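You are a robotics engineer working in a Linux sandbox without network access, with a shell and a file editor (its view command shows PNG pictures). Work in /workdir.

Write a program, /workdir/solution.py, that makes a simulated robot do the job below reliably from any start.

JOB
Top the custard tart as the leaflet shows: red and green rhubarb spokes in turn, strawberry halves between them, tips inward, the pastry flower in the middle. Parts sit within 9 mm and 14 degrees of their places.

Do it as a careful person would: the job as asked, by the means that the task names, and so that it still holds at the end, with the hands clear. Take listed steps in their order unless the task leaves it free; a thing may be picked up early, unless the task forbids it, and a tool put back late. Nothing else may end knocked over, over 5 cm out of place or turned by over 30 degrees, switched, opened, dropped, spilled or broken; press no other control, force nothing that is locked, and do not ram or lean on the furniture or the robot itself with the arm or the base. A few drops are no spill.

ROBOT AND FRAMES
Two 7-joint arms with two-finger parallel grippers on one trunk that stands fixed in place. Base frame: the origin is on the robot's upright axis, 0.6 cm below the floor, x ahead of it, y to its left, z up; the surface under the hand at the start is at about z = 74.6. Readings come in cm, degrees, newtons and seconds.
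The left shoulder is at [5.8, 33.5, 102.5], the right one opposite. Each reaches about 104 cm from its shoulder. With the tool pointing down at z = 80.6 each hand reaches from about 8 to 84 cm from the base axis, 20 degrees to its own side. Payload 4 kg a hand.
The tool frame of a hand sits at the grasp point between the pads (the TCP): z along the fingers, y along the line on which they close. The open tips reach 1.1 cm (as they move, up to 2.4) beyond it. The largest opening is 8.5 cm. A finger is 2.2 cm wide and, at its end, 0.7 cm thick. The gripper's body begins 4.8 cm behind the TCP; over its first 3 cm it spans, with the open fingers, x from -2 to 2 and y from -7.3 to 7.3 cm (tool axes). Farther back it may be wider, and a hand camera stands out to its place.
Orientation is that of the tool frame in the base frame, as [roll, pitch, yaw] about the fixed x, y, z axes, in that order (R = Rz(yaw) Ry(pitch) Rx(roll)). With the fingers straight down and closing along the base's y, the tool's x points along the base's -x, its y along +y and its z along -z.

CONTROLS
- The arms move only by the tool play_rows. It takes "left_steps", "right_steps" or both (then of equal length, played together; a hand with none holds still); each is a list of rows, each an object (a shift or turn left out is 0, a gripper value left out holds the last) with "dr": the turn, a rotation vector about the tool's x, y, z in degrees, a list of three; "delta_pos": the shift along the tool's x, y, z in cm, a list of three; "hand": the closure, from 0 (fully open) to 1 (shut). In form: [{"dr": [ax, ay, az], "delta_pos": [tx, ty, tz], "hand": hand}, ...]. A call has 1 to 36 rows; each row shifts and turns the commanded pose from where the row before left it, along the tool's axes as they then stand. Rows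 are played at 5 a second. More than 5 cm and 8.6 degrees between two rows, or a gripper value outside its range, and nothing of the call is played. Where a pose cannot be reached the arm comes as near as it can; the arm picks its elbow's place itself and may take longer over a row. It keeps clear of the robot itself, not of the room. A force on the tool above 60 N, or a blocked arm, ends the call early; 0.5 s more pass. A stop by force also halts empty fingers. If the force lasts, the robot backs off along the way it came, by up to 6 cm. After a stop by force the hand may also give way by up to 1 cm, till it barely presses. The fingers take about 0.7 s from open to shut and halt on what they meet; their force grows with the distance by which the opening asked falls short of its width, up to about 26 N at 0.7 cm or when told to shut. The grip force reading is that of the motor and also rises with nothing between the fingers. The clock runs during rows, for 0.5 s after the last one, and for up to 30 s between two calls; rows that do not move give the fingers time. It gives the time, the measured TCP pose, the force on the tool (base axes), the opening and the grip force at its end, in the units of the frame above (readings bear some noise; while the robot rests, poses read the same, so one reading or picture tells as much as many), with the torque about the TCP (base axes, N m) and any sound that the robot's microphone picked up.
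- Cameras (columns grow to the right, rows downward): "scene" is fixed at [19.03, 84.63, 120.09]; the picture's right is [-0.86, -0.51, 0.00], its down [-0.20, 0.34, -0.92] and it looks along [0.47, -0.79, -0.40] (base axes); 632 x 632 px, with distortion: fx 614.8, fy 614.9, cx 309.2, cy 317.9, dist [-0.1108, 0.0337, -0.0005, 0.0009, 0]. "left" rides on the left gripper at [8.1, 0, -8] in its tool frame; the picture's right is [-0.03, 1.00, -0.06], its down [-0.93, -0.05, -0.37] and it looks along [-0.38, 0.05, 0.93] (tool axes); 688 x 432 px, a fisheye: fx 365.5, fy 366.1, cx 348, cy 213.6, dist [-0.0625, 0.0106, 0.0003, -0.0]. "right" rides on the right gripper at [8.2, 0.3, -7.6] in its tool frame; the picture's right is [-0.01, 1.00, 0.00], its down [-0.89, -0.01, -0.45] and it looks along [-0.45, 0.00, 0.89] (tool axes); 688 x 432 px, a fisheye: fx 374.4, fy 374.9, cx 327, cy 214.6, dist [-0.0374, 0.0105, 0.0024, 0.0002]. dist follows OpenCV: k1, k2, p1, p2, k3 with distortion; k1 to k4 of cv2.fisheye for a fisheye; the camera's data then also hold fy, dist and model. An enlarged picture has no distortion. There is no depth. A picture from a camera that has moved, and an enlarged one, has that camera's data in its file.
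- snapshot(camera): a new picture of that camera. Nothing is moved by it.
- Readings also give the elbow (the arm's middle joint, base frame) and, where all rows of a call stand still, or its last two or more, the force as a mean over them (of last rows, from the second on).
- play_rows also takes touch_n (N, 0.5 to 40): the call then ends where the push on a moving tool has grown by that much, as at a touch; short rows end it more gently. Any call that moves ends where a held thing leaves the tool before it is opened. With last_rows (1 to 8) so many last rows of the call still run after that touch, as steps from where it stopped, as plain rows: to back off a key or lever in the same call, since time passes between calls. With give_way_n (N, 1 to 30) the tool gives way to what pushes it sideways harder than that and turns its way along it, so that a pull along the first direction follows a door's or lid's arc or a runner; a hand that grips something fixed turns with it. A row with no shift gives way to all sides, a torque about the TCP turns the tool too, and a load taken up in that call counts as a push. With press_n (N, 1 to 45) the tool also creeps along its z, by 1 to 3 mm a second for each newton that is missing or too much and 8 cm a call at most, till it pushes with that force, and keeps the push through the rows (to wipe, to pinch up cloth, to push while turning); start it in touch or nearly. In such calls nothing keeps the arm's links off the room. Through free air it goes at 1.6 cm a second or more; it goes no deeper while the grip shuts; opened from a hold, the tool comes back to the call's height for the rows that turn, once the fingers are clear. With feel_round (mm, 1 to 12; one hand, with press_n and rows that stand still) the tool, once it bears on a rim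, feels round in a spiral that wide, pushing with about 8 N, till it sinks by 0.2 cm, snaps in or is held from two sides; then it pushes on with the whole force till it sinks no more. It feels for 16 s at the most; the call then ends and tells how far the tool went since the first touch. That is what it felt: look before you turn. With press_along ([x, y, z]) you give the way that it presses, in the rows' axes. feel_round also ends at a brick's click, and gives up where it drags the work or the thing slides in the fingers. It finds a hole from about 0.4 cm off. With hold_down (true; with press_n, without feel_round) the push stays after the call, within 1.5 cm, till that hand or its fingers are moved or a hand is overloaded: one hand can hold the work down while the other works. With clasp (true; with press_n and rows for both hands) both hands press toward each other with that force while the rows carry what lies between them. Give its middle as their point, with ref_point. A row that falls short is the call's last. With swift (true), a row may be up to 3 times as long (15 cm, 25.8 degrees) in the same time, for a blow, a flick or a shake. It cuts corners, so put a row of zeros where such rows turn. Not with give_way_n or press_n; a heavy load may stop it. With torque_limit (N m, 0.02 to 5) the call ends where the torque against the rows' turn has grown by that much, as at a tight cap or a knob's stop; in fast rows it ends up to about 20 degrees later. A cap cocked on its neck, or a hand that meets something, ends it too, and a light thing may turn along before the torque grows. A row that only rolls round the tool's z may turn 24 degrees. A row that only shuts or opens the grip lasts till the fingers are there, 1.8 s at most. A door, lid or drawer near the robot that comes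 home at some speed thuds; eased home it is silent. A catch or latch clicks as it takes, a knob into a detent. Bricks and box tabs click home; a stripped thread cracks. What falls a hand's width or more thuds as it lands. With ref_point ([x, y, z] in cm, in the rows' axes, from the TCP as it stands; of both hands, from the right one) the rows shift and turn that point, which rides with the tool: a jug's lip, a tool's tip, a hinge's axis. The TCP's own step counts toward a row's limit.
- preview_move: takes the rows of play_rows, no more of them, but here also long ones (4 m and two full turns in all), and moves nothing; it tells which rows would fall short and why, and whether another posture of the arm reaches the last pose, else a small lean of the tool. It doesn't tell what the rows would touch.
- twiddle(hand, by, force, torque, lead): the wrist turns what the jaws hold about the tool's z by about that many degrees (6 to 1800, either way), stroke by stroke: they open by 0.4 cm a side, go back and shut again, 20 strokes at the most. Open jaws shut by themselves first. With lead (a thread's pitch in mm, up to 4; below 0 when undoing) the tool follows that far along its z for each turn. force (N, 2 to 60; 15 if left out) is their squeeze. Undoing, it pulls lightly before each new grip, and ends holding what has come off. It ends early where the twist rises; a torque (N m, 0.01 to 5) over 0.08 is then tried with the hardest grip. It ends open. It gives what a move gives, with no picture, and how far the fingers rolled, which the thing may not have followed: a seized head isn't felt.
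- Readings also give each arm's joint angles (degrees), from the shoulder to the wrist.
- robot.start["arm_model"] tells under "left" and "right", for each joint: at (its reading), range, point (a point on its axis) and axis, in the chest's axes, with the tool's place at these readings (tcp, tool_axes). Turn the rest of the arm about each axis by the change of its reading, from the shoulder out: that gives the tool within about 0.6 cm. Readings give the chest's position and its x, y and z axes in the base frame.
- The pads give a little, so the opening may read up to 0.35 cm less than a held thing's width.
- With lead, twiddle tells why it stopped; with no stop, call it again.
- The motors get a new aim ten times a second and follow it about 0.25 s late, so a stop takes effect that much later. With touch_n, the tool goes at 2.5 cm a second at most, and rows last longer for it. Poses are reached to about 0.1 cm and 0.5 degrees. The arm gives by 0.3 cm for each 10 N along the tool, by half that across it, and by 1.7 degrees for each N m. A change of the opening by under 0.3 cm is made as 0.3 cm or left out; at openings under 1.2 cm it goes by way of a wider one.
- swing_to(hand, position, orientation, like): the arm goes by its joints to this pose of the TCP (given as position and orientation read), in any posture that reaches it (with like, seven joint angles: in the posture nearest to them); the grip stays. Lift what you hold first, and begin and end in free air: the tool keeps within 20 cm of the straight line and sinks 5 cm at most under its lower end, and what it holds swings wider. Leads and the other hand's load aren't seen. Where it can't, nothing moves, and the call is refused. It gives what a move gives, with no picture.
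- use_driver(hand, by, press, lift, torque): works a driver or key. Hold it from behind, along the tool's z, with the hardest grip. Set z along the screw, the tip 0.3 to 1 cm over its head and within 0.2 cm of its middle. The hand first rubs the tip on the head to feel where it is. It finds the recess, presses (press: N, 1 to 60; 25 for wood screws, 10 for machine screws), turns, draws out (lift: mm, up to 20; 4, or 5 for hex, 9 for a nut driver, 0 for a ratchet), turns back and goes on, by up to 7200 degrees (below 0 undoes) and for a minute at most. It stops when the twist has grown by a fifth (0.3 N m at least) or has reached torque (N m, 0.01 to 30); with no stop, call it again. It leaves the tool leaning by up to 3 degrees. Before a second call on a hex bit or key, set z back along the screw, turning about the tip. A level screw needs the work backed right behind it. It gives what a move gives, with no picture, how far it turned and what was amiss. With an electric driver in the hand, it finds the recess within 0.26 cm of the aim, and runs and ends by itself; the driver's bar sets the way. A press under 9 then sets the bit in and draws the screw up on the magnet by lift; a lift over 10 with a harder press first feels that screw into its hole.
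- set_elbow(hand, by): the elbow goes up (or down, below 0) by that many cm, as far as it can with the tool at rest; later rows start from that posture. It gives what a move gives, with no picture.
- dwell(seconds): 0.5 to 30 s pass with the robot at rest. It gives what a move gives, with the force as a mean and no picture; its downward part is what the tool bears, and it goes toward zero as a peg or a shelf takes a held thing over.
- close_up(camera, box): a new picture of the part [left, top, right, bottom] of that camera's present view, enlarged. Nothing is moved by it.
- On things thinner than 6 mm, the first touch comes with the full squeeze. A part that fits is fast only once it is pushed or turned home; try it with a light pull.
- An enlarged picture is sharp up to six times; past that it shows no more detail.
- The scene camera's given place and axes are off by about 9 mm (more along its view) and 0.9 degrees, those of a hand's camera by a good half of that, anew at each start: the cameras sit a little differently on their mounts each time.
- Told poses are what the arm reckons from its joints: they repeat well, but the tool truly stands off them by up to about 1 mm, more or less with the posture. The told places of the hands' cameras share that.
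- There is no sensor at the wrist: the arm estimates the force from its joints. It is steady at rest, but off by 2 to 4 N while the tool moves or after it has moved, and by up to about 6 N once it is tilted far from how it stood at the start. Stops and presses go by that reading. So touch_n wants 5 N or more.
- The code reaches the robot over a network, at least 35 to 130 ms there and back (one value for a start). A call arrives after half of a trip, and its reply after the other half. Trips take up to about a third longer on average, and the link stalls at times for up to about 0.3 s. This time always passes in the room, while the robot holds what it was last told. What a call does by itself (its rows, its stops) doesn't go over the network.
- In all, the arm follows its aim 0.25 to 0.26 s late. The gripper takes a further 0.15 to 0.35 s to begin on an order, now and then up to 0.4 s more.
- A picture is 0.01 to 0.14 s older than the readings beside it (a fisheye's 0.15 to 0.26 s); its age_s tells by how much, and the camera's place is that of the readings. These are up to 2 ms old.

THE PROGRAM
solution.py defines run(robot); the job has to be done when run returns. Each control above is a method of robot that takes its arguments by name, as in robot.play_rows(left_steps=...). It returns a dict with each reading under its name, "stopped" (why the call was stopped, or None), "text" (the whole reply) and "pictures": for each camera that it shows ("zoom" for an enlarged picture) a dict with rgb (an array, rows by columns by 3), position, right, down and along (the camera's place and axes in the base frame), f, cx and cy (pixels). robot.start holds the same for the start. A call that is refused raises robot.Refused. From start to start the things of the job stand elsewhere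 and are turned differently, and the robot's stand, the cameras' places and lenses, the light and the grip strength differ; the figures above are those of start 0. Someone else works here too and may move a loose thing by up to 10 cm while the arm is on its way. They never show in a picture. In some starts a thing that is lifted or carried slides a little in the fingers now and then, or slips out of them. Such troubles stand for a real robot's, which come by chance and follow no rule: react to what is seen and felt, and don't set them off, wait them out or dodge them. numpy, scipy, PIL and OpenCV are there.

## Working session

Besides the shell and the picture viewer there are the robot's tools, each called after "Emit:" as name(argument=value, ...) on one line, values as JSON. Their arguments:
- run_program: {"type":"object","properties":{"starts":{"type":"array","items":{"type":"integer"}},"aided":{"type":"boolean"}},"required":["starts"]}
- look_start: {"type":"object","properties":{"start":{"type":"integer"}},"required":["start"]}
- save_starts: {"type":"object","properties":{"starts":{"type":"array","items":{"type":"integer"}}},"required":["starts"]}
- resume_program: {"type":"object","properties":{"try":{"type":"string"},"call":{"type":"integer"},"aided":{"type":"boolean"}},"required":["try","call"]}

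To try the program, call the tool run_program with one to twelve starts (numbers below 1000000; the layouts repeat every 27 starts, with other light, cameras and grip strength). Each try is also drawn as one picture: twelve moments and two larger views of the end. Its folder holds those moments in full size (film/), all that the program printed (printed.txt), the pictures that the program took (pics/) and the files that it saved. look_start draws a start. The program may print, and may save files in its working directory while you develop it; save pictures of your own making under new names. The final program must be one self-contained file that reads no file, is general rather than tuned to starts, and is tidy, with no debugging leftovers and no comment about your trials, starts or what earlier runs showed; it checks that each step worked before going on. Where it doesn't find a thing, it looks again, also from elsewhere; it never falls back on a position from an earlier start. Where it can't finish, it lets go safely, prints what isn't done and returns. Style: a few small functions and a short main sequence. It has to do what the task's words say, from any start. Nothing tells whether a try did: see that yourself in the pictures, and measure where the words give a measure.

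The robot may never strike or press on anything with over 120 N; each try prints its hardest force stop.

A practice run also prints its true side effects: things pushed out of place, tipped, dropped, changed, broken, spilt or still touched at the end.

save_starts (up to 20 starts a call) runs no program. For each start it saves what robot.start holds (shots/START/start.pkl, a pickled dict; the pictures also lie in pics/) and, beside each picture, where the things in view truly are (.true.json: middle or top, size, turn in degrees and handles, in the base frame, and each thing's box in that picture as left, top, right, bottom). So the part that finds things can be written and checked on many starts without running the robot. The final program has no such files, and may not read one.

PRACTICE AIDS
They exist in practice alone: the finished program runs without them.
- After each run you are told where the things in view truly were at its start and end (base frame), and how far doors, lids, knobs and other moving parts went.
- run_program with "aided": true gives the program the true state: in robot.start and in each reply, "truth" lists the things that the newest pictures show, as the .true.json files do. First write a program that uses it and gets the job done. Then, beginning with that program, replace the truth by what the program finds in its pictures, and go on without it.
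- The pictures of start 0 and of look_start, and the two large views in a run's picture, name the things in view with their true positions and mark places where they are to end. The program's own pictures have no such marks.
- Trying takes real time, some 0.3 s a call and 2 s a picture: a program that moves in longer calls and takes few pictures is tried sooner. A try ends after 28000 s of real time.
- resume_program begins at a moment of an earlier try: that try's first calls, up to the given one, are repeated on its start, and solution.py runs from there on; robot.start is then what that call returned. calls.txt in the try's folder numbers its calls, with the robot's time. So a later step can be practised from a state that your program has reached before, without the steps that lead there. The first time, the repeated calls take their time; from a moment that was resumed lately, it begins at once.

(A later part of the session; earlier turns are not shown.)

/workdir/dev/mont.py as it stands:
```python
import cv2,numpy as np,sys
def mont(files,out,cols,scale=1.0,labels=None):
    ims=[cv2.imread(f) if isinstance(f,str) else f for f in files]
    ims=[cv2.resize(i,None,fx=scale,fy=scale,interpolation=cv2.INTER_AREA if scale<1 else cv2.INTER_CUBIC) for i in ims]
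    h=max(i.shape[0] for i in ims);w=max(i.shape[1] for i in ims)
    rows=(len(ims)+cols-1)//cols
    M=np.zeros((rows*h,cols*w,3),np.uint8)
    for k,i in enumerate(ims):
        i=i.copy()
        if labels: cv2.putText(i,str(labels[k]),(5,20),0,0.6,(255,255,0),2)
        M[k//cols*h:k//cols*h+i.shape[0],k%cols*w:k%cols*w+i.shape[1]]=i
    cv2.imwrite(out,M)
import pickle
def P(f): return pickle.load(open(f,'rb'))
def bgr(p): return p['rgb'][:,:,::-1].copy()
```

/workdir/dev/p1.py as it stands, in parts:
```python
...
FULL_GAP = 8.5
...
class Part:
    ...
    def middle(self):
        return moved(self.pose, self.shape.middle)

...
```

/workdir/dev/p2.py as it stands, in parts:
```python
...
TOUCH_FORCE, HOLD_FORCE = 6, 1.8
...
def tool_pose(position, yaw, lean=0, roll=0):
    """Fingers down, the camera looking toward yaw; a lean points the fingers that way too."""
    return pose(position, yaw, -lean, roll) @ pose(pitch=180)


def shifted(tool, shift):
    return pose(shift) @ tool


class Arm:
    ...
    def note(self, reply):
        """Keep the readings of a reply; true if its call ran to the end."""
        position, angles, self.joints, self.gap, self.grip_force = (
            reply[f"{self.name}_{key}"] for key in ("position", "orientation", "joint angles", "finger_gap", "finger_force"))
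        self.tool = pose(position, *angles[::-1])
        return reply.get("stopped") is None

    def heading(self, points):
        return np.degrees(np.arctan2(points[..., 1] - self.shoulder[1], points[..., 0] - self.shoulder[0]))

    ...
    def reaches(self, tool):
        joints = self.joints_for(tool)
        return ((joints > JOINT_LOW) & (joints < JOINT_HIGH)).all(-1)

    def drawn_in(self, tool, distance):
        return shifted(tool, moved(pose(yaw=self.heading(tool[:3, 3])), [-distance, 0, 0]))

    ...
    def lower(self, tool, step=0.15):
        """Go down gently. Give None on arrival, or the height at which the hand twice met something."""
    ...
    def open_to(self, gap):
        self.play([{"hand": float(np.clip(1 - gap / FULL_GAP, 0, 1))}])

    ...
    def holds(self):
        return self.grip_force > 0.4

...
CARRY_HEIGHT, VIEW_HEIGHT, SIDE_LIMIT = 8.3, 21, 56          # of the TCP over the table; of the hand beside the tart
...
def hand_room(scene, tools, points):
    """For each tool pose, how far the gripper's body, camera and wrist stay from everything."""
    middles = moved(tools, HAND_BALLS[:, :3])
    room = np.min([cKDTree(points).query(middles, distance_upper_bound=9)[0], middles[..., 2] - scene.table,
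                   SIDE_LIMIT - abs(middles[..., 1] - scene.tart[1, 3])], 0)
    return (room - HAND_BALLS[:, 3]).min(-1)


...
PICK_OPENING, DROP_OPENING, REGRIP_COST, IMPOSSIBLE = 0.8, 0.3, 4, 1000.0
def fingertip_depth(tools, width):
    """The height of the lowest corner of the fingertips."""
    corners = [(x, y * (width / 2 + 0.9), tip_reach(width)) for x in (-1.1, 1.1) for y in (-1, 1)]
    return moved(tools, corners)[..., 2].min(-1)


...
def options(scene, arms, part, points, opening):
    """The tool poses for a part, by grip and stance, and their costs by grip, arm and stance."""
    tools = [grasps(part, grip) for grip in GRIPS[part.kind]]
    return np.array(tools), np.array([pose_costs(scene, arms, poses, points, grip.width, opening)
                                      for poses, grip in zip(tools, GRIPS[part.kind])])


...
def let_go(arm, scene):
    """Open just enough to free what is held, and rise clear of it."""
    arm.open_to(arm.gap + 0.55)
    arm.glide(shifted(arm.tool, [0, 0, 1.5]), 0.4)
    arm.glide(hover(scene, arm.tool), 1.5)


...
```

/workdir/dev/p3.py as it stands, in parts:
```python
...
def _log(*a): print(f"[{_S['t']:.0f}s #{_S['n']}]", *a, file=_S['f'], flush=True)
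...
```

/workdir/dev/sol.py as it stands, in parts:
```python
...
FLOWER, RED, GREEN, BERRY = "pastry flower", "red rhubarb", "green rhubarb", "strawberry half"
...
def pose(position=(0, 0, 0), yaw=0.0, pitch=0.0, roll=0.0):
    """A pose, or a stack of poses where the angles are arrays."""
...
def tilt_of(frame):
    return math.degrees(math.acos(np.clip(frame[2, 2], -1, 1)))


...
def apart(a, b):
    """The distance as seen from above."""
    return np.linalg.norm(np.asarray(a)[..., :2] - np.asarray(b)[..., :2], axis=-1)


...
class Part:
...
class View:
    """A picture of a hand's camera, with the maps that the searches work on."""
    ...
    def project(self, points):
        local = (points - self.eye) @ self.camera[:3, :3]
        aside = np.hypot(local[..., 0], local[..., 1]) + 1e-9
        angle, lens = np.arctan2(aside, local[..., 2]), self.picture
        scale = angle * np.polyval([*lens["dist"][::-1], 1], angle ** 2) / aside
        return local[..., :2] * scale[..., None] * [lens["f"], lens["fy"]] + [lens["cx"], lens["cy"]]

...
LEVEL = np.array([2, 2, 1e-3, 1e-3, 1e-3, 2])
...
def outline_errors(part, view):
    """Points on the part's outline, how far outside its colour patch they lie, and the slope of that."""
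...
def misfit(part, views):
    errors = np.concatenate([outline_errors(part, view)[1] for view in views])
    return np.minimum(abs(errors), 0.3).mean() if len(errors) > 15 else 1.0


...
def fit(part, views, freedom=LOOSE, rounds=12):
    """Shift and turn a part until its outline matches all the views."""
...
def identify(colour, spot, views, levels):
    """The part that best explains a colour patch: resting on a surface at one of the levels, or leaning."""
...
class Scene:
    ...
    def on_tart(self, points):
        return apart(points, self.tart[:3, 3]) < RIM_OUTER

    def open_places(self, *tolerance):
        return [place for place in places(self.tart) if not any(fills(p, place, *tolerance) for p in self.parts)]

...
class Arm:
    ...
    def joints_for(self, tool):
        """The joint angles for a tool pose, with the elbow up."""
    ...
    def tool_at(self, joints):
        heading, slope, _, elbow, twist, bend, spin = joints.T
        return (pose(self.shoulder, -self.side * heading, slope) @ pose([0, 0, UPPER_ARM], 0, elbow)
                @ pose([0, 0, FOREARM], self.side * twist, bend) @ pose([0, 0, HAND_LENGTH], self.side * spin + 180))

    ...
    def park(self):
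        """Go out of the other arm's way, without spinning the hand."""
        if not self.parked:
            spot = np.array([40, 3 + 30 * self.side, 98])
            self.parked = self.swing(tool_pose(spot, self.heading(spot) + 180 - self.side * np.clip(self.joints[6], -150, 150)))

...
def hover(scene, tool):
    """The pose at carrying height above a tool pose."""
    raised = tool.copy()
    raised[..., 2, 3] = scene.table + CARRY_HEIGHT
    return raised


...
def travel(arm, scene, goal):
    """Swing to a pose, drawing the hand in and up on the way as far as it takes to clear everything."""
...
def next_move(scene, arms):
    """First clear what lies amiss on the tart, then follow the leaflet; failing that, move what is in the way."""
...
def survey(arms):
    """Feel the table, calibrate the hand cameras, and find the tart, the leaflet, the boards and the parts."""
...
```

```bash
cd /workdir && export OMP_NUM_THREADS=1 && cat > dev/t5.py <<'EOF'
import sys;sys.path.insert(0,'dev')
import time
from mont import P
from sol import *
np.set_printoptions(precision=1,suppress=True,linewidth=200)
class R:
    def __init__(s,i): s.start=P(f'shots/{i}/start.pkl')
N=[0]
def swing(a,t): a.tool=t;a.joints=a.joints_for(t);N[0]+=1;assert abs(a.tool_at(a.joints)-t).max()<1e-6;return True
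Arm.swing=swing
for i,S in P('dev/scenes.pkl').items():
    r=R(i);arms=l,rr=Arm(r,'left'),Arm(r,'right');l.partner=rr;rr.partner=l;l.park();rr.park()
    s=f'{i} {S.tart[:2,3]}: ';t=time.time()
    for k in range(40):
        if not S.open_places(): break
        m=next_move(S,arms)
        if m is None: s+='STUCK';break
        N[0]=0;travel(m.arm,S,hover(S,m.pick));N[0]=0;travel(m.arm,S,hover(S,m.drop))
        s+=f"{m.part.kind[0]}{m.arm.name[0].upper()}{'' if S.on_tart(m.result.middle) else '>'}{m.cost:.0f}{'*'*(N[0]>1)} "
        S.parts.remove(m.part);S.parts.append(m.result)
    print(s,'%.0fs'%(time.time()-t))
EOF
python dev/t5.py
```

```text
1 [61.6 -5. ]: pR0 rR0 rL0 rL0 rL0 gR0 gL0 gL0 gL0 sR3* sR3 sL3 sL3* sR3 sR4 sR7 sR>7* sL3*  27s
10 [68.7  9. ]: pR0 rL0 rL0 rL3 rL>7* rL0 gL0 gL0 gL0 gL4 sL3* sR3 sL3 sR3 sL3 sR4 sR4 sL>7 sL3  28s
13 [64.4 16.4]: pR0 rL0 rL0 rL0 rL3 gL0 gL0 gL0 gL0 sL3 sL3 sL3* sL3* sL3 sL3 sR3 sR>8* sL3  26s
2 [66.1  2.7]: pR0 rL0 rL0 rR4 rL>5 rL0 gL0 gL0 gL0 gL>8 gR0 sR3* sR3 sR3 sL3* sR3 sR3 sL>7 sL3 sR>10 sL3*  27s
22 [62.8  8.7]: pR0 rL0 rL0 rL>8 rL0 rR>10* rL0 gL0 gL0 gL0 gL0 sR3* sR3* sR3 sR3* sL3* sL3* sL3 sR3  24s
23 [60.6  0.9]: pR0 rL0 rL0 rL0 rL0 gL0 gL0 gR0 gL>5* gL0 sR3 sR3 sR3* sL3 sL3 sL3 sR3 sR>12 sL3  24s
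24 [67.1  6.9]: pR0 rL0 rL0 rL0 rL0 gL0 gL0 gL0 gL0 sR3 sR3* sR3* sR3 sL4 sL>7 sL3 sR>7 sL3 sR8*  25s
26 [64.5  0.1]: pR0 rL0 rL0 rL0 rL>7 rL0 gL0 gR0 gL0 gL0 sR3 sL3* sR3 sR3 sR3 sR3* sR>7 sL3 sR>13* sL3*  26s
3 [66.5  4. ]: pR0 rL0 rL1 rL2 rL>8 rL0 gL0 gL0 gL0 gL0 sR3 sR3* sR3* sL3* sR3* sR3 sR3 sL>9 sL3*  23s
4 [66.7  1.5]: pR0 rL0 rL0 rL0 rL>5 rL0 gL0 gL0 gL0 gL>7* gR0 sR3 sR3 sR3* sR3* sR3* sR3 sL6 sR6*  24s
7 [69.2 -5.5]: pR0 rL0 rL0 rL2 rL2 gL0 gR0 gR1* gL1* sR3* sR3* sR3 sR3 sR3 sR3 sR>7 sR3 sR>11* sR3*  24s
9 [69.5  7.1]: pR0 rL0 rL0 rL0 rL0 gL0 gL0 gL0 gL0 sL3 sL3 sR3 sR3 sL3 sR3 sR4 sR4  25s
```

Emit:
run_program(starts=[0], aided=true)

```text
start 0: the program ran to its end; ended at 655 s after 328 calls; force stops 0; side effects: tart berry3 is still touched; picture: runs/007_start0/film.png
truly, at the start (base frame, cm): custard tart middle [65.7, 4.0, 75.9], turned -106.0 degrees; red rhubarb stick middle [57.2, 40.3, 76.1], turned 119.0 degrees; green rhubarb stick middle [64.6, 35.7, 76.1], turned -52.0 degrees; red rhubarb stick middle [76.4, 27.8, 76.1], turned -175.0 degrees; green rhubarb stick middle [53.2, 23.4, 76.1], turned -51.0 degrees; red rhubarb stick middle [65.3, 21.9, 76.1], turned 10.0 degrees; green rhubarb stick middle [66.4, 25.6, 76.1], turned 177.0 degrees; red rhubarb stick middle [78.7, 40.7, 75.3], turned 176.0 degrees; green rhubarb stick middle [76.9, 20.4, 76.1], turned -72.0 degrees; strawberry half middle [51.2, -20.5, 76.2], turned 134.0 degrees; strawberry half middle [54.8, -22.0, 76.2], turned 123.0 degrees; strawberry half middle [69.9, -20.1, 76.2], turned 177.0 degrees; strawberry half middle [68.3, -14.7, 76.2], turned -177.0 degrees; strawberry half middle [65.0, -18.2, 76.2], turned 68.0 degrees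; strawberry half middle [61.1, -29.5, 76.2], turned -20.0 degrees; strawberry half middle [74.5, -18.9, 76.2], turned -70.0 degrees
truly, at the end (base frame, cm): custard tart middle [65.7, 4.0, 75.9], turned -106.0 degrees; red rhubarb stick middle [65.9, -2.3, 77.3], turned 92.0 degrees; green rhubarb stick middle [61.4, -0.6, 77.3], turned -133.0 degrees; red rhubarb stick middle [65.5, 10.4, 77.3], turned 92.0 degrees; green rhubarb stick middle [70.4, -0.4, 77.3], turned 137.0 degrees; red rhubarb stick middle [59.3, 3.9, 77.3], turned 2.0 degrees; green rhubarb stick middle [70.1, 8.7, 77.3], turned 47.0 degrees; red rhubarb stick middle [72.0, 4.2, 77.3], turned -178.0 degrees; green rhubarb stick middle [61.0, 8.4, 77.3], turned 137.0 degrees; strawberry half middle [51.2, -20.5, 76.2], turned 134.0 degrees; strawberry half middle [54.8, -22.0, 76.2], turned 123.0 degrees; strawberry half middle [69.9, -20.1, 76.2], turned 177.0 degrees; strawberry half middle [39.4, 32.4, 96.2], turned -130.0 degrees; strawberry half middle [65.0, -18.2, 76.2], turned 68.0 degrees; strawberry half middle [61.1, -29.5, 76.2], turned -20.0 degrees; strawberry half middle [74.5, -18.9, 76.2], turned -70.0 degrees
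Not done: it found no way there; nothing moved
```

```bash
cd /workdir && cut -c1-230 runs/007_start0/log.txt | grep -v '  part' | sed -n '1,42p;80,140p'
```

```text
[48s #18] NOTE play_rows stopped in row 28 (left hand): the force on the tool changed by as much as was asked; the commanded pose now lies on the row's line, as far along as the tool got ["stopped in row 28 (left hand): the force 
[52s #20] NOTE play_rows stopped in row 11 (left hand): the force on the tool changed by as much as was asked; the commanded pose now lies on the row's line, as far along as the tool got ["stopped in row 11 (left hand): the force 
[53s #21]  lower 77.03 err [ 0.04 -0.04  0.65] gap 2.8 F 0.1
[139s #62]  rim 8 [65.71  3.97] [-0.09 -0.03] q0.53
[139s #62] locate (array([66., 30.]), 26) 8 0.8s
[139s #62] locate (array([ 66., -22.]), 26) 17 1.1s
[139s #62]  rim 8 [65.7   3.96] [-0.1  -0.04] q0.52
[139s #62] locate (array([66., 30.]), 26) 8 0.8s
[139s #62] locate (array([ 66., -22.]), 26) 17 1.2s
[139s #62] table 74.65 tart [65.7   3.96 76.65] y2 t0 leaflet [81.4   2.17 74.65] y-2 t0 boards 10559 [array([ 0.13,  0.02, -0.18]), array([-0.41,  0.48,  0.47])] 13s
[139s #62] MOVE right pas c0.0 w4.7 part [ 71.97 -25.9   75.45] y-5 t0 pick [ 71.97 -25.9   77.75] y108 t0 drop [65.7   3.96 78.95] y115 t0 0.7s
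[155s #66]  confirm 1 pas shift [ 0.02 -0.01] y-0 mis 0.010 
[161s #68]  lower None err [-0.03 -0.05 -0.01] gap 5.53 F 0.1
[164s #71]  squeeze True 4.7 gap 4.44 F 2.0
[175s #77]  lower None err [ 0.06 -0.   -0.01] gap 4.41 F 1.2
[180s #82]  confirm 1 pas shift [0.04 0.03] y-0 mis 0.008 
[180s #82] MOVE left red c0.0 w1.8 part [76.45 27.75 75.45] y5 t0 pick [76.45 27.75 78.03] y5 t0 drop [65.48 10.36 79.23] y-88 t0 1.4s
[195s #87]  confirm 1 red shift [ 0.01 -0.02] y-0 mis 0.024 vs-true [ 0.06 -0.07  0.05] y-0 T0
[200s #89]  lower None err [-0.01 -0.03  0.03] gap 2.59 F 0.0
[204s #92]  squeeze True 1.8 gap 1.71 F 3.0
[216s #98]  lower None err [ 0.04 -0.   -0.  ] gap 1.71 F 3.1
[221s #103]  confirm 1 red shift [-0.   -0.01] y-0 mis 0.034 vs-true [-0.03 -0.05  0.05] y-0 T0
[221s #103] MOVE left red c0.0 w1.8 part [65.32 21.87 75.45] y11 t0 pick [65.32 21.87 78.03] y-169 t0 drop [59.31  3.74 79.23] y-178 t0 1.0s
[230s #107]  confirm 1 red shift [-0.05  0.  ] y-0 mis 0.020 vs-true [-0.03 -0.02  0.05] y1 T0
[236s #109]  lower None err [ 0.01 -0.05  0.05] gap 2.59 F 0.1
[240s #112]  squeeze True 1.8 gap 1.68 F 9.2
[249s #118]  lower None err [-0.04  0.   -0.  ] gap 1.71 F 3.4
[254s #123]  confirm 1 red shift [0.02 0.12] y0 mis 0.022 vs-true [ 0.02 -0.05  0.05] y0 T0
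[254s #123] MOVE left red c0.0 w1.8 part [57.24 40.24 75.45] y119 t0 pick [57.24 40.24 78.03] y-61 t0 drop [65.93 -2.43 79.23] y-88 t0 0.6s
[262s #127]  confirm 1 red shift [ 0.03 -0.  ] y-0 mis 0.029 vs-true [ 0.08 -0.06  0.05] y-0 T0
[267s #129]  lower None err [0.   0.06 0.09] gap 2.59 F 0.0
[271s #132]  squeeze True 1.8 gap 1.71 F 3.0
[282s #138]  lower None err [-0.02  0.06  0.02] gap 1.71 F 2.7
[287s #143]  confirm 1 red shift [-0.05  0.08] y-0 mis 0.029 vs-true [-0.02 -0.05  0.05] y-0 T0
[287s #143] RELAY left red c5.5 w1.8 part [78.74 40.63 74.67] y-3 t9 pick [79.83 40.65 77.2 ] y-3 t7 drop [45.53  2.88 77.52] y-90 t9 0.3s
[293s #147]  confirm 1 red shift [ 0.09 -0.03] y0 mis 0.032 vs-true [0.14 0.01 0.06] y1 T0
[299s #149]  lower None err [0.01 0.03 0.02] gap 2.59 F 0.0
[302s #152]  squeeze True 1.8 gap 1.68 F 9.0
[315s #158]  lower None err [ 0.08 -0.    0.01] gap 1.71 F 3.2
[320s #163]  confirm 1 red shift [ 0.16 -0.08] y-2 mis 0.028 vs-true [-0.03 -0.11  0.05] y0 T0
[320s #163] MOVE left red c0.1 w1.8 part [45.87  3.89 74.65] y-91 t0 pick [45.87  3.77 77.35] y89 t7 drop [71.98  4.19 79.35] y2 t7 0.3s
[333s #167]  confirm 1 red shift [0.03 0.11] y-0 mis 0.027 vs-true [-0.    0.    0.05] y0 T0
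[572s #293] MOVE left gre c1.3 w1.8 part [44.85  3.48 74.65] y80 t0 pick [44.62  2.18 77.35] y-100 t7 drop [69.42  0.5  79.35] y137 t7 0.3s
[581s #297]  confirm 1 gre shift [-0.03 -0.13] y0 mis 0.026 vs-true [ 0.03 -0.15  0.05] y0 T0
[587s #299]  lower None err [ 0.01 -0.03  0.01] gap 2.55 F 0.0
[591s #302]  squeeze True 1.8 gap 1.71 F 3.7
[610s #308]  lower None err [-0.08  0.02  0.02] gap 1.71 F 3.5
[615s #313]  confirm 1 gre shift [-0.01 -0.02] y-1 mis 0.038 vs-true [-0.02 -0.01  0.05] y-1 T0
[615s #313] MOVE left str c2.8 w2.8 part [ 68.31 -14.62  75.45] y-175 t0 pick [ 68.45 -14.6   78.22] y-175 t21 drop [62.81 -3.8  79.42] y70 t21 3.4s
[637s #317]  confirm 1 str shift [ 0.2  -0.08] y-1 mis 0.039 vs-true [ 0.22  0.   -0.01] y1 T0
[642s #319]  lower None err [-0.08 -0.03  0.  ] gap 3.6 F 0.1
[647s #323]  squeeze True 2.8 gap 2.48 F 7.9
[650s #326] REFUSED swing_to {'hand': 'left', 'position': [62.80619602419515, -3.79929947294689, 85.45], 'orientation': [180.0, 21.000000000000004, 69.53670119981564], 'like': [23.513719841151214, 59.43029878596415, 0.0, 48.227989
[654s #327] END open 8 max [ 3.36 22.75] fail 1 real 571
```

```bash
cd /workdir && grep REFUSED runs/007_start0/log.txt; tail -12 runs/007_start0/calls.txt | cut -c1-400; grep -E 'MOVE|RELAY|LOST|FAIL|NEW|locate' runs/007_start0/log.txt | tail -n +10 | cut -c1-200
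```

```text
[650s #326] REFUSED swing_to {'hand': 'left', 'position': [62.80619602419515, -3.79929947294689, 85.45], 'orientation': [180.0, 21.000000000000004, 69.53670119981564], 'like': [23.513719841151214, 59.43029878596415, 0.0, 48.22798961177572, -22.043383832391026, 72.46047330958419, -86.30990282086549]} it found no way there; nothing moved
316 636.6 s dwell
317 636.7 s snapshot
318 638.2 s play_rows
319 641.8 s play_rows
320 643.1 s play_rows
321 644.4 s play_rows
322 645.7 s play_rows
323 646.9 s play_rows
324 648.7 s play_rows
325 649.9 s swing_to
326 654.5 s swing_to
327 654.6 s snapshot
[320s #163] MOVE left red c0.1 w1.8 part [45.87  3.89 74.65] y-91 t0 pick [45.87  3.77 77.35] y89 t7 drop [71.98  4.19 79.35] y2 t7 0.3s
[348s #176] PUT FAILED
[373s #190] locate (array([45.83,  3.93]),) 17 0.2s
[373s #190]   NEW red [45.79  3.78 74.65] y84 t0 0 0.053 vs-true [-0.01 -0.02  0.05] y-0 T0
[373s #190] MOVE left red c2.6 w1.8 part [45.79  3.78 74.65] y84 t0 pick [45.81  3.9  77.35] y-96 t7 drop [71.98  4.19 79.35] y2 t7 0.3s
[412s #211] MOVE left gre c0.0 w1.8 part [64.7  35.66 75.45] y127 t0 pick [64.7  35.66 78.03] y-53 t0 drop [61.34 -0.72 79.23] y-133 t0 1.5s
[446s #231] MOVE left gre c0.0 w1.8 part [66.48 25.54 75.45] y-3 t0 pick [66.48 25.54 78.03] y-3 t0 drop [70.07  8.65 79.23] y-133 t0 1.1s
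[484s #251] MOVE left gre c0.1 w1.8 part [76.98 20.4  75.45] y107 t0 pick [76.94 20.52 78.15] y-73 t7 drop [61.11  8.24 79.35] y137 t7 0.7s
[525s #271] RELAY left gre c10.2 w5.8 part [53.56 23.86 75.07] y133 t33 pick [53.19 23.76 77.35] y-137 t9 drop [46.73  4.14 77.38] y-180 t29 0.4s
[572s #293] MOVE left gre c1.3 w1.8 part [44.85  3.48 74.65] y80 t0 pick [44.62  2.18 77.35] y-100 t7 drop [69.42  0.5  79.35] y137 t7 0.3s
[615s #313] MOVE left str c2.8 w2.8 part [ 68.31 -14.62  75.45] y-175 t0 pick [ 68.45 -14.6   78.22] y-175 t21 drop [62.81 -3.8  79.42] y70 t21 3.4s
```

```bash
cd /workdir && sed -n '/^\[333s/,/^\[373s/p;/^\[525s/,/^\[572s/p' runs/007_start0/log.txt | cut -c1-260; sed -n '166,178p' runs/007_start0/calls.txt; ls runs/007_start0/pics | sed -n '7,14p'; ls runs/007_start0/*.pkl | head -20 | tr '\n' ' '
```

```text
[333s #167]  confirm 1 red shift [0.03 0.11] y-0 mis 0.027 vs-true [-0.    0.    0.05] y0 T0
[339s #169]  lower None err [0.01 0.05 0.09] gap 2.59 F 0.1
[343s #172]  squeeze True 1.8 gap 1.65 F 9.8
[344s #173] NOTE play_rows stopped in row 4 (left hand): the held thing left the tool; the commanded pose is now the measured one ['stopped in row 4 (left hand): the held thing left the tool; the commanded pose is now the measured one']
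[348s #176] PUT FAILED
[373s #190]  confirm 4 gre shift [0.29 0.24] y4 mis 0.105 vs-true [ 0.1   0.17 -0.44] y4 T0
[525s #271]  confirm 1 gre shift [-0.02  0.02] y0 mis 0.037 vs-true [-0.   -0.06  0.05] y0 T0
[525s #271] RELAY left gre c10.2 w5.8 part [53.56 23.86 75.07] y133 t33 pick [53.19 23.76 77.35] y-137 t9 drop [46.73  4.14 77.38] y-180 t29 0.4s
[543s #275]  confirm 1 gre shift [ 0.04 -0.08] y-3 mis 0.098 vs-true [ 0.14  0.09 -0.44] y1 T0
[549s #277]  lower None err [0.07 0.01 0.01] gap 6.61 F 0.1
[553s #280]  squeeze True 5.8 gap 5.71 F 3.5
[567s #288]  lower None err [0.03 0.03 0.02] gap 5.71 F 3.6
[572s #293]  confirm 1 gre shift [-0.85 -0.48] y-8 mis 0.030 vs-true [ 0.05 -0.02  0.05] y-0 T0
166 333.4 s dwell
167 333.5 s snapshot
168 335.3 s play_rows
169 338.9 s play_rows
170 340.2 s play_rows
171 341.5 s play_rows
172 342.8 s play_rows
173 344.0 s play_rows
174 345.2 s play_rows
175 346.8 s play_rows
176 347.8 s play_rows
177 349.6 s play_rows
178 351.1 s swing_to
006_left.json
006_left.png
010_left.json
010_left.png
014_left.json
014_left.png
018_left.json
018_left.png
runs/007_start0/survey.pkl runs/007_start0/v0005.pkl runs/007_start0/v0008.pkl runs/007_start0/v0011.pkl runs/007_start0/v0014.pkl runs/007_start0/v0027.pkl runs/007_start0/v0030.pkl runs/007_start0/v0033.pkl runs/007_start0/v0036.pkl runs/007_start0/v0041.pkl runs/007_start0/v0044.pkl runs/007_start0/v0047.pkl runs/007_start0/v0050.pkl runs/007_start0/v0053.pkl runs/007_start0/v0056.pkl runs/007_start0/v0059.pkl runs/007_start0/v0062.pkl runs/007_start0/v0066.pkl runs/007_start0/v0075.pkl runs/007_start0/v0082.pkl 
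```

```bash
cd /workdir && export OMP_NUM_THREADS=1 && cat > dev/lv.py <<'EOF'
import sys;sys.path.insert(0,'dev')
import glob,time,json,os,pickle
from mont import mont,P,bgr
from sol import *
np.set_printoptions(precision=2,suppress=True,linewidth=200)
def numbers(d): return sorted(int(f[-8:-4]) for f in glob.glob(d+'/v*.pkl'))
def load(d,n):
    r=P(f'{d}/v{n:04d}.pkl');pic=dict(r['pic'])
    if 'rgb' not in pic:
        fs=sorted((f for f in glob.glob(d+'/pics/*t.png') if not os.path.basename(f).startswith('000')),key=lambda f:int(os.path.basename(f).split('_')[0]))
        pic['rgb']=cv2.imread(fs[numbers(d).index(n)])[...,::-1].copy()
    m=P(d+'/survey.pkl')['mounts'][r['hand']] if os.path.exists(d+'/survey.pkl') else r['mount']
    v=View(pic,r['tool'],r['gap'],m);v.r=r;v.n=n;return v
def things(T):
    if isinstance(T, dict): T = T.get('things') or sum((v if isinstance(v, list) else v.get('things', []) for v in T.values()), [])
    return T
def draw(v,parts,s=1,at=None,size=5,out=260):
    im=cv2.resize(bgr(v.picture),None,fx=s,fy=s,interpolation=cv2.INTER_CUBIC)
    for m,c in((v.edges['red'],(255,255,255)),(v.edges['green'],(255,0,255)),(v.free.astype(np.float32)-.5,(0,255,255))):
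        cs,_=cv2.findContours((cv2.resize(m,None,fx=s,fy=s)<0).astype(np.uint8),cv2.RETR_LIST,cv2.CHAIN_APPROX_NONE);cv2.drawContours(im,cs,-1,c,1)
    for p,c in zip(parts,[(255,200,0),(0,0,0)]*20 if len(parts)==2 else [(255,200,0)]*40):
        for u in v.project(outline_errors(p,v)[0]): cv2.circle(im,tuple(int(x) for x in (u+.5)*s),1 if s>1 else 0,c,-1)
    if at is not None:
        u=(v.project(np.array(at,float))+.5)*s;w=size*v.picture['f']/np.linalg.norm(at-v.eye)*s;k=out/2/w
        im=cv2.warpAffine(im,np.array([[k,0,out/2-k*u[0]],[0,k,out/2-k*u[1]]]),(out,out))
    return im
EOF
python - <<'EOF'
import sys;sys.path.insert(0,'dev')
from lv import *
d='runs/007_start0';N=numbers(d)
V=[load(d,n) for n in (27,30,33,36,275,*[n for n in N if 176<n<=190])]
p=Part(GREEN,pose([53.2,23.4,75.4],-51));q=identify('green',p.middle,V[:4],[74.65,75.45])
print(q.middle,tilt_of(q.pose),misfit(q,V[:4]),misfit(fit(p,V[:4],LEVEL),V[:4]))
B=P(d+'/survey.pkl')['boards'];print((apart(B,p.middle)<3).sum()*.09/28.3)
mont([draw(v,[p],3,p.middle) for v in V],'dev/m1.png',5)
EOF
```

```text
[53.01 23.33 75.66] 33.42687592704277 0.06818383394485089 0.07569427856727025
0.3148409893992933
```

View /workdir/dev/m1.png

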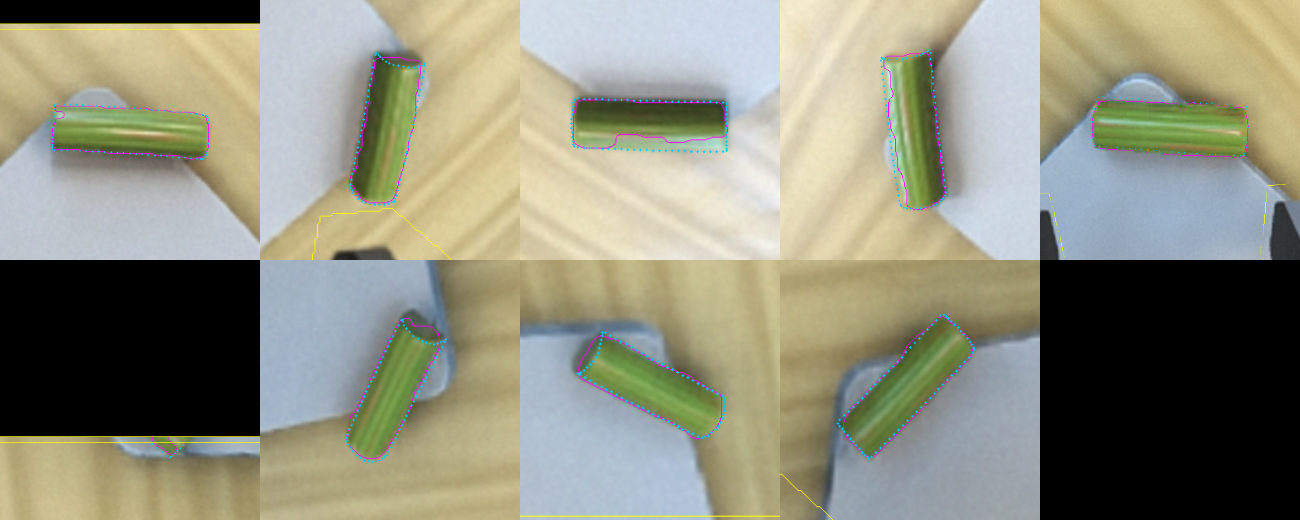

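```bash
cd /workdir && export OMP_NUM_THREADS=1 && cat > dev/ed.py <<'EOF'
class Ed:
    def __init__(s,f): s.f=f;s.s=open(f).read()
    def __call__(s,a,b):
        assert s.s.count(a)==1,(s.s.count(a),a)
        s.s=s.s.replace(a,b);open(s.f,'w').write(s.s)
    def between(s,a,b,new):
        assert s.s.count(a)==1,(s.s.count(a),a)
        i=s.s.index(a);j=s.s.index(b,i) if b else len(s.s)
        s.s=s.s[:i]+new+s.s[j:];open(s.f,'w').write(s.s)
EOF
cat > dev/mk.sh <<'EOF'
cd /workdir; cat dev/p1.py dev/p2.py > dev/sol.py
if [ "$1" = final ]; then cp dev/sol.py solution.py; else cat dev/sol.py dev/p3.py $1 > solution.py; fi
python -c "import ast;ast.parse(open('solution.py').read())"
EOF
python - <<'EOF'
import sys;sys.path.insert(0,'dev')
from ed import Ed
e=Ed('dev/p2.py')
e('''        self.mount, self.partner, self.parked = np.eye(4), None, False
''','''        self.mount, self.partner = np.eye(4), None
        self.berth, self.parked = np.array([40, 3 + 30 * self.side, 98]), False
''')
e('''        return self.note(self.robot.swing_to(hand=self.name, position=tool[:3, 3].tolist(),
                                             orientation=angles.tolist(), like=self.joints_for(tool).tolist()))
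''','''        try:
            return self.note(self.robot.swing_to(hand=self.name, position=tool[:3, 3].tolist(),
                                                 orientation=angles.tolist(), like=self.joints_for(tool).tolist()))
        except self.robot.Refused:
            return False
''')
e('''FULL_GAP, 0, 1))}])''','''FULL_GAP, 0, 1))}] * 3)''')
e('width + 0.4 - 0.32 * np.arange(5)','width + 0.32 - 0.32 * np.arange(5)')
e('TOUCH_FORCE, HOLD_FORCE = 6, 1.8','TOUCH_FORCE, HOLD_FORCE = 6, 1.3')
e.between('    def park(self):','    def take_turn','''    def rise_to(self, height):
        if self.tool[2, 3] < height - 3:
            self.swing(shifted(self.drawn_in(self.tool, 5), [0, 0, height - self.tool[2, 3]]))

    def park(self, spin=0):
        """Go out of the other arm's way."""
        if not self.parked:
            self.rise_to(self.berth[2] - 7)
            self.parked = self.swing(tool_pose(self.berth, self.heading(self.berth) + 180 - self.side * spin))

''')
e('def hand_room(scene, tools, points):','def hand_room(scene, arm, tools, points):')
e('''                   SIDE_LIMIT - abs(middles[..., 1] - scene.tart[1, 3])], 0)''','''                   SIDE_LIMIT - abs(middles[..., 1] - scene.tart[1, 3]), apart(middles, arm.partner.berth) - 19], 0)''')
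e('hand_room(scene, path, points)','hand_room(scene, arm, path, points)')
e.between('    near = 2 - hand_room','def options(','''    cost = 20 * np.maximum(tight, 0) ** 2 + IMPOSSIBLE * (tight > 0.65)
    for failed in scene.failures:
        cost += 2.5 * (apart(tools[:, :3, 3], failed[:3, 3]) < 2) * (abs(tools[:, :3, 1] @ failed[:3, 1]) > 0.9)
    near = np.array([2 - hand_room(scene, arm, tools, points) for arm in arms])
    reached = np.array([arm.reaches(tools) & arm.reaches(hover(scene, tools)) for arm in arms])
    return cost + np.maximum(near, 0) ** 2 + IMPOSSIBLE * ((near > 1.8) | ~reached)


''')
e('''    if arm.tool[2, 3] < table + VIEW_HEIGHT - 5:
        arm.swing(shifted(arm.drawn_in(arm.tool, 5), [0, 0, table + VIEW_HEIGHT - 3 - arm.tool[2, 3]]))
''','''    arm.rise_to(table + VIEW_HEIGHT - 3)
''')
e('''    for arm in arms:
        arm.park()
    first =''','''    for arm in arms:
        arm.park(spin=np.clip(arm.joints[6], -150, 150))
    first =''')
e('''        arm.open_to(FULL_GAP)
        tart_views''','''        arm.berth = np.array([32, middle[1] + 32 * arm.side, scene.table + 24])
        arm.open_to(FULL_GAP)
        tart_views''')
e('''    if not (arm.holds() and travel(arm, scene, hover(scene, move.drop)) and arm.holds()):
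        let_go(arm, scene)
        return False
''','''    if not (arm.holds() and travel(arm, scene, hover(scene, move.drop)) and arm.holds()):
        if arm.holds():
            arm.lower(shifted(arm.tool, [0, 0, scene.table + 0.2 - fingertip_depth(arm.tool, arm.gap)]))
        let_go(arm, scene)
        return False
''')
e=Ed('dev/p3.py')
e("_log('NOTE', k, r.get('stopped'), x)","_log('NOTE', k, str(r.get('stopped') or x).split('; the comm')[0])")
e=Ed('dev/t5.py')
e("l.park();rr.park()","l.berth=np.array([32,S.tart[1,3]+32,98]);rr.berth=np.array([32,S.tart[1,3]-32,98]);l.park();rr.park()")
EOF
sh dev/mk.sh; timeout 100 python -u dev/t5.py
```

```text
1 [61.6 -5. ]: pR0 rR0 rL0 rL0 rL0 gL0 gL0 gL0 gL0 sR3* sR3 sL3 sL3* sR3 sR4 sR7 sR>7 sL3  41s
10 [68.7  9. ]: pR0 rR0 rL0 rL3 rL>7* rL0 gL0 gL0 gL0 gL4 sL3* sR3 sR3 sL3 sL3 sR4 sR4 sL>7 sL3  45s
```

Emit:
run_program(starts=[0,2,4,13,22,26], aided=true)

```text
start 0: the program ran to its end; ended at 3324 s after 1530 calls; force stops 0; side effects: tart berry2 broken; picture: runs/008_start0/film.png
truly, at the start (base frame, cm): custard tart middle [65.7, 4.0, 75.9], turned -106.0 degrees; red rhubarb stick middle [57.2, 40.3, 76.1], turned 119.0 degrees; green rhubarb stick middle [64.6, 35.7, 76.1], turned -52.0 degrees; red rhubarb stick middle [76.4, 27.8, 76.1], turned -175.0 degrees; green rhubarb stick middle [53.2, 23.4, 76.1], turned -51.0 degrees; red rhubarb stick middle [65.3, 21.9, 76.1], turned 10.0 degrees; green rhubarb stick middle [66.4, 25.6, 76.1], turned 177.0 degrees; red rhubarb stick middle [78.7, 40.7, 75.3], turned 176.0 degrees; green rhubarb stick middle [76.9, 20.4, 76.1], turned -72.0 degrees; strawberry half middle [51.2, -20.5, 76.2], turned 134.0 degrees; strawberry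 half middle [54.8, -22.0, 76.2], turned 123.0 degrees; strawberry half middle [69.9, -20.1, 76.2], turned 177.0 degrees; strawberry half middle [68.3, -14.7, 76.2], turned -177.0 degrees; strawberry half middle [65.0, -18.2, 76.2], turned 68.0 degrees; strawberry half middle [61.1, -29.5, 76.2], turned -20.0 degrees; strawberry half middle [74.5, -18.9, 76.2], turned -70.0 degrees
truly, at the end (base frame, cm): custard tart middle [65.8, 4.0, 75.9], turned -106.0 degrees; red rhubarb stick middle [59.3, 3.8, 77.3], turned 0.0 degrees; green rhubarb stick middle [61.4, -0.7, 77.3], turned -131.0 degrees; red rhubarb stick middle [65.5, 10.6, 77.3], turned 92.0 degrees; green rhubarb stick middle [61.1, 8.4, 77.3], turned 137.0 degrees; red rhubarb stick middle [66.0, -2.3, 77.3], turned 92.0 degrees; green rhubarb stick middle [39.4, 11.7, 77.5], turned 101.0 degrees; red rhubarb stick middle [71.9, 4.4, 77.3], turned 4.0 degrees; green rhubarb stick middle [70.3, -0.3, 77.3], turned -43.0 degrees; strawberry half middle [73.2, 7.3, 77.4], turned -156.0 degrees; strawberry half middle [58.3, 0.8, 77.4], turned 22.0 degrees; strawberry half middle [45.4, 3.9, 75.4], turned 49.0 degrees; strawberry half middle [68.1, -14.7, 76.2], turned -171.0 degrees; strawberry half middle [58.0, 6.9, 77.4], turned -23.0 degrees; strawberry half middle [68.4, 11.7, 77.4], turned -114.0 degrees; strawberry half middle [79.0, -17.5, 75.2], turned -102.0 degrees
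Not done: no way

start 2: the program ran to its end; ended at 4011 s after 1876 calls; force stops 0; side effects: tart berry1 broken; tart berry3 broken; tart berry5 broken; picture: runs/008_start2/film.png
truly, at the start (base frame, cm): custard tart middle [66.2, 2.7, 74.7], turned -92.0 degrees; red rhubarb stick middle [72.2, 20.4, 74.9], turned 93.0 degrees; green rhubarb stick middle [63.9, 32.5, 74.9], turned -67.0 degrees; red rhubarb stick middle [50.2, 26.3, 74.1], turned 77.0 degrees; green rhubarb stick middle [66.5, 21.4, 74.9], turned 102.0 degrees; red rhubarb stick middle [69.2, 26.5, 74.9], turned -16.0 degrees; green rhubarb stick middle [59.4, 38.9, 74.4], turned -13.0 degrees; red rhubarb stick middle [73.7, 39.4, 74.5], turned 133.0 degrees; green rhubarb stick middle [55.3, 29.6, 74.9], turned 42.0 degrees; strawberry half middle [74.5, -18.2, 74.9], turned 114.0 degrees; strawberry half middle [52.4, -15.7, 74.1], turned -36.0 degrees; strawberry half middle [58.7, -27.1, 74.9], turned 145.0 degrees; strawberry half middle [60.3, -21.1, 74.9], turned -60.0 degrees; strawberry half middle [79.3, -19.3, 74.9], turned 41.0 degrees; strawberry half middle [58.8, -16.6, 74.9], turned 24.0 degrees; strawberry half middle [66.7, -14.2, 74.9], turned -103.0 degrees
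truly, at the end (base frame, cm): custard tart middle [66.2, 2.7, 74.7], turned -92.0 degrees; red rhubarb stick middle [65.1, 9.1, 76.1], turned -81.0 degrees; green rhubarb stick middle [46.1, 2.6, 74.1], turned -91.0 degrees; red rhubarb stick middle [72.8, 3.2, 76.1], turned -179.0 degrees; green rhubarb stick middle [61.3, 6.8, 76.1], turned 140.0 degrees; red rhubarb stick middle [59.7, 2.1, 76.1], turned 6.0 degrees; green rhubarb stick middle [71.2, -1.3, 76.1], turned 141.0 degrees; red rhubarb stick middle [66.7, -3.7, 76.1], turned 96.0 degrees; green rhubarb stick middle [62.0, -2.4, 76.1], turned 54.0 degrees; strawberry half middle [58.2, 5.0, 76.1], turned -15.0 degrees; strawberry half middle [68.3, 10.5, 76.1], turned -109.0 degrees; strawberry half middle [70.0, -4.5, 76.1], turned 116.0 degrees; strawberry half middle [40.4, 10.5, 74.1], turned -19.0 degrees; strawberry half middle [63.8, -5.0, 76.1], turned 74.0 degrees; strawberry half middle [73.9, 0.5, 76.1], turned 162.0 degrees; strawberry half middle [59.0, -1.3, 76.1], turned 29.0 degrees

start 4: the program ran to its end; ended at 4040 s after 1918 calls; force stops 0; side effects: tart berry0 broken; tart berry1 broken; tart berry5 broken; picture: runs/008_start4/film.png
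truly, at the start (base frame, cm): custard tart middle [66.7, 1.5, 74.8], turned -76.0 degrees; red rhubarb stick middle [73.9, 22.7, 75.0], turned -162.0 degrees; green rhubarb stick middle [56.8, 15.0, 75.0], turned 33.0 degrees; red rhubarb stick middle [56.3, 29.9, 75.0], turned 166.0 degrees; green rhubarb stick middle [74.4, 29.1, 75.0], turned 171.0 degrees; red rhubarb stick middle [62.3, 20.3, 75.0], turned 119.0 degrees; green rhubarb stick middle [49.0, 23.1, 74.3], turned -78.0 degrees; red rhubarb stick middle [74.0, 38.9, 74.8], turned -108.0 degrees; green rhubarb stick middle [68.3, 19.6, 75.0], turned 100.0 degrees; strawberry half middle [61.9, -15.3, 75.0], turned -146.0 degrees; strawberry half middle [59.9, -24.9, 75.0], turned 93.0 degrees; strawberry half middle [63.2, -27.8, 75.0], turned 80.0 degrees; strawberry half middle [57.0, -19.2, 74.2], turned -157.0 degrees; strawberry half middle [85.6, -25.6, 74.2], turned -39.0 degrees; strawberry half middle [73.2, -22.2, 75.0], turned 99.0 degrees; strawberry half middle [64.6, -21.0, 75.0], turned 173.0 degrees
truly, at the end (base frame, cm): custard tart middle [66.7, 1.4, 74.8], turned -76.0 degrees; red rhubarb stick middle [60.2, 1.0, 76.2], turned -176.0 degrees; green rhubarb stick middle [40.8, -6.6, 74.2], turned 0.0 degrees; red rhubarb stick middle [46.7, 1.6, 74.2], turned 60.0 degrees; green rhubarb stick middle [71.1, 6.6, 76.2], turned -130.0 degrees; red rhubarb stick middle [72.9, 2.4, 76.2], turned -173.0 degrees; green rhubarb stick middle [71.7, -2.8, 76.2], turned -40.0 degrees; red rhubarb stick middle [40.6, 9.6, 74.2], turned 150.0 degrees; green rhubarb stick middle [62.0, 5.8, 76.2], turned -44.0 degrees; strawberry half middle [61.9, -15.2, 75.0], turned -147.0 degrees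; strawberry half middle [59.9, -24.9, 75.0], turned 91.0 degrees; strawberry half middle [64.2, -6.2, 76.2], turned 70.0 degrees; strawberry half middle [56.8, -19.5, 74.2], turned -153.0 degrees; strawberry half middle [85.6, -25.6, 74.2], turned -40.0 degrees; strawberry half middle [73.4, -22.2, 75.0], turned 99.0 degrees; strawberry half middle [59.0, 4.0, 76.2], turned -18.0 degrees
Not done: no way

start 13: the program ran to its end; ended at 4264 s after 1931 calls; force stops 0; side effects: tart berry5 broken; tart berry6 broken; picture: runs/008_start13/film.png
truly, at the start (base frame, cm): custard tart middle [64.5, 16.4, 74.5], turned -65.0 degrees; red rhubarb stick middle [59.4, 36.9, 74.6], turned 91.0 degrees; green rhubarb stick middle [66.9, 48.1, 74.6], turned 35.0 degrees; red rhubarb stick middle [69.9, 43.1, 74.6], turned 60.0 degrees; green rhubarb stick middle [64.5, 33.7, 74.6], turned -169.0 degrees; red rhubarb stick middle [77.5, 41.0, 73.8], turned -87.0 degrees; green rhubarb stick middle [54.1, 27.8, 73.8], turned 10.0 degrees; red rhubarb stick middle [75.6, 50.4, 74.6], turned 32.0 degrees; green rhubarb stick middle [54.9, 44.7, 74.6], turned 130.0 degrees; strawberry half middle [59.6, -8.5, 74.7], turned -156.0 degrees; strawberry half middle [72.8, -17.5, 74.7], turned 3.0 degrees; strawberry half middle [58.2, -11.8, 74.7], turned -176.0 degrees; strawberry half middle [63.7, -3.7, 74.7], turned -21.0 degrees; strawberry half middle [72.3, -10.1, 74.7], turned 113.0 degrees; strawberry half middle [73.3, -1.5, 74.7], turned 100.0 degrees; strawberry half middle [54.2, -1.1, 73.9], turned 91.0 degrees
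truly, at the end (base frame, cm): custard tart middle [64.5, 16.4, 74.5], turned -65.0 degrees; red rhubarb stick middle [64.9, 10.1, 75.8], turned 97.0 degrees; green rhubarb stick middle [59.3, 20.1, 75.8], turned -36.0 degrees; red rhubarb stick middle [63.6, 22.6, 75.8], turned -83.0 degrees; green rhubarb stick middle [60.7, 11.2, 75.8], turned 55.0 degrees; red rhubarb stick middle [58.1, 15.7, 75.8], turned -174.0 degrees; green rhubarb stick middle [69.8, 12.3, 75.8], turned 143.0 degrees; red rhubarb stick middle [70.6, 17.2, 75.8], turned -173.0 degrees; green rhubarb stick middle [68.3, 21.4, 75.8], turned 53.0 degrees; strawberry half middle [66.8, 24.3, 75.9], turned -107.0 degrees; strawberry half middle [57.4, 12.4, 75.9], turned 27.0 degrees; strawberry half middle [56.7, 18.7, 75.9], turned -12.0 degrees; strawberry half middle [60.4, 23.5, 75.9], turned -60.0 degrees; strawberry half middle [68.4, 9.3, 75.9], turned 118.0 degrees; strawberry half middle [73.7, -1.1, 74.7], turned 68.0 degrees; strawberry half middle [54.2, -1.1, 73.9], turned 89.0 degrees

start 22: the program ran to its end; ended at 3721 s after 1650 calls; force stops 0; side effects: tart berry3 broken; tart berry7 broken; picture: runs/008_start22/film.png
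truly, at the start (base frame, cm): custard tart middle [62.9, 8.8, 76.2], turned -84.0 degrees; red rhubarb stick middle [49.8, 31.2, 76.0], turned 114.0 degrees; green rhubarb stick middle [56.9, 23.6, 76.4], turned 159.0 degrees; red rhubarb stick middle [67.1, 26.2, 76.4], turned 167.0 degrees; green rhubarb stick middle [67.3, 38.3, 76.4], turned 22.0 degrees; red rhubarb stick middle [61.9, 30.5, 76.4], turned 94.0 degrees; green rhubarb stick middle [59.1, 37.0, 76.4], turned 57.0 degrees; red rhubarb stick middle [75.4, 40.9, 76.2], turned -32.0 degrees; green rhubarb stick middle [75.5, 30.8, 76.4], turned -5.0 degrees; strawberry half middle [59.2, -9.9, 76.4], turned -130.0 degrees; strawberry half middle [53.0, -7.6, 75.6], turned -53.0 degrees; strawberry half middle [56.3, -14.2, 76.4], turned -62.0 degrees; strawberry half middle [66.2, -8.6, 76.4], turned 120.0 degrees; strawberry half middle [71.9, -10.8, 76.4], turned 160.0 degrees; strawberry half middle [78.4, -15.9, 76.4], turned 138.0 degrees; strawberry half middle [55.7, -23.0, 76.4], turned -10.0 degrees
truly, at the end (base frame, cm): custard tart middle [62.9, 8.8, 76.2], turned -84.0 degrees; red rhubarb stick middle [69.1, 9.7, 77.6], turned -171.0 degrees; green rhubarb stick middle [67.9, 4.7, 77.6], turned -37.0 degrees; red rhubarb stick middle [63.6, 2.4, 77.6], turned -83.0 degrees; green rhubarb stick middle [58.1, 12.8, 77.6], turned -41.0 degrees; red rhubarb stick middle [56.6, 7.9, 77.6], turned 9.0 degrees; green rhubarb stick middle [58.9, 3.8, 77.6], turned 50.0 degrees; red rhubarb stick middle [62.1, 15.0, 77.6], turned 97.0 degrees; green rhubarb stick middle [67.1, 13.7, 77.6], turned -131.0 degrees; strawberry half middle [70.7, 6.4, 77.6], turned 162.0 degrees; strawberry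 half middle [66.8, 1.6, 77.6], turned 117.0 degrees; strawberry half middle [60.7, 0.9, 77.6], turned 73.0 degrees; strawberry half middle [66.5, -8.3, 76.5], turned 151.0 degrees; strawberry half middle [65.2, 16.5, 77.6], turned -109.0 degrees; strawberry half middle [82.1, -14.5, 75.6], turned 83.0 degrees; strawberry half middle [55.1, 11.0, 77.6], turned -16.0 degrees
Not done: no way

start 26: the program ran to its end; ended at 5499 s after 2462 calls; force stops 0; side effects: tart berry1 broken; tart berry3 broken; tart berry5 broken; tart berry6 broken; tart berry7 broken; picture: runs/008_start26/film.png
truly, at the start (base frame, cm): custard tart middle [64.7, 0.2, 74.9], turned -90.0 degrees; red rhubarb stick middle [69.5, 35.5, 74.6], turned 172.0 degrees; green rhubarb stick middle [51.7, 19.4, 75.1], turned -80.0 degrees; red rhubarb stick middle [78.9, 33.4, 74.3], turned 118.0 degrees; green rhubarb stick middle [60.2, 24.0, 75.1], turned -16.0 degrees; red rhubarb stick middle [67.2, 20.8, 75.1], turned 169.0 degrees; green rhubarb stick middle [71.9, 18.5, 75.1], turned 73.0 degrees; red rhubarb stick middle [70.2, 27.1, 75.1], turned -64.0 degrees; green rhubarb stick middle [54.9, 31.5, 75.1], turned -44.0 degrees; strawberry half middle [57.0, -18.6, 75.1], turned 158.0 degrees; strawberry half middle [58.1, -24.0, 75.1], turned -16.0 degrees; strawberry half middle [54.3, -30.2, 75.1], turned 68.0 degrees; strawberry half middle [73.5, -17.0, 75.1], turned 173.0 degrees; strawberry half middle [62.3, -15.7, 75.1], turned -124.0 degrees; strawberry half middle [67.6, -31.9, 75.1], turned 41.0 degrees; strawberry half middle [81.0, -25.4, 74.8], turned -58.0 degrees
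truly, at the end (base frame, cm): custard tart middle [64.7, 0.2, 74.9], turned -90.0 degrees; red rhubarb stick middle [64.5, 6.6, 76.3], turned -88.0 degrees; green rhubarb stick middle [69.2, 4.5, 76.3], turned 44.0 degrees; red rhubarb stick middle [71.0, 0.2, 76.3], turned -180.0 degrees; green rhubarb stick middle [60.0, 4.9, 76.3], turned -46.0 degrees; red rhubarb stick middle [58.1, 0.5, 76.3], turned 0.0 degrees; green rhubarb stick middle [69.0, -4.4, 76.3], turned 134.0 degrees; red rhubarb stick middle [64.6, -6.1, 76.3], turned -88.0 degrees; green rhubarb stick middle [60.3, -4.4, 76.3], turned -134.0 degrees; strawberry half middle [72.1, -3.0, 76.3], turned 155.0 degrees; strawberry half middle [57.2, 3.3, 76.3], turned -23.0 degrees; strawberry half middle [67.7, 7.6, 76.3], turned -115.0 degrees; strawberry half middle [38.5, 9.0, 74.3], turned -14.0 degrees; strawberry half middle [61.6, 7.6, 76.3], turned -68.0 degrees; strawberry half middle [68.1, -31.4, 75.1], turned 48.0 degrees; strawberry half middle [56.8, -3.0, 76.2], turned -134.0 degrees
```

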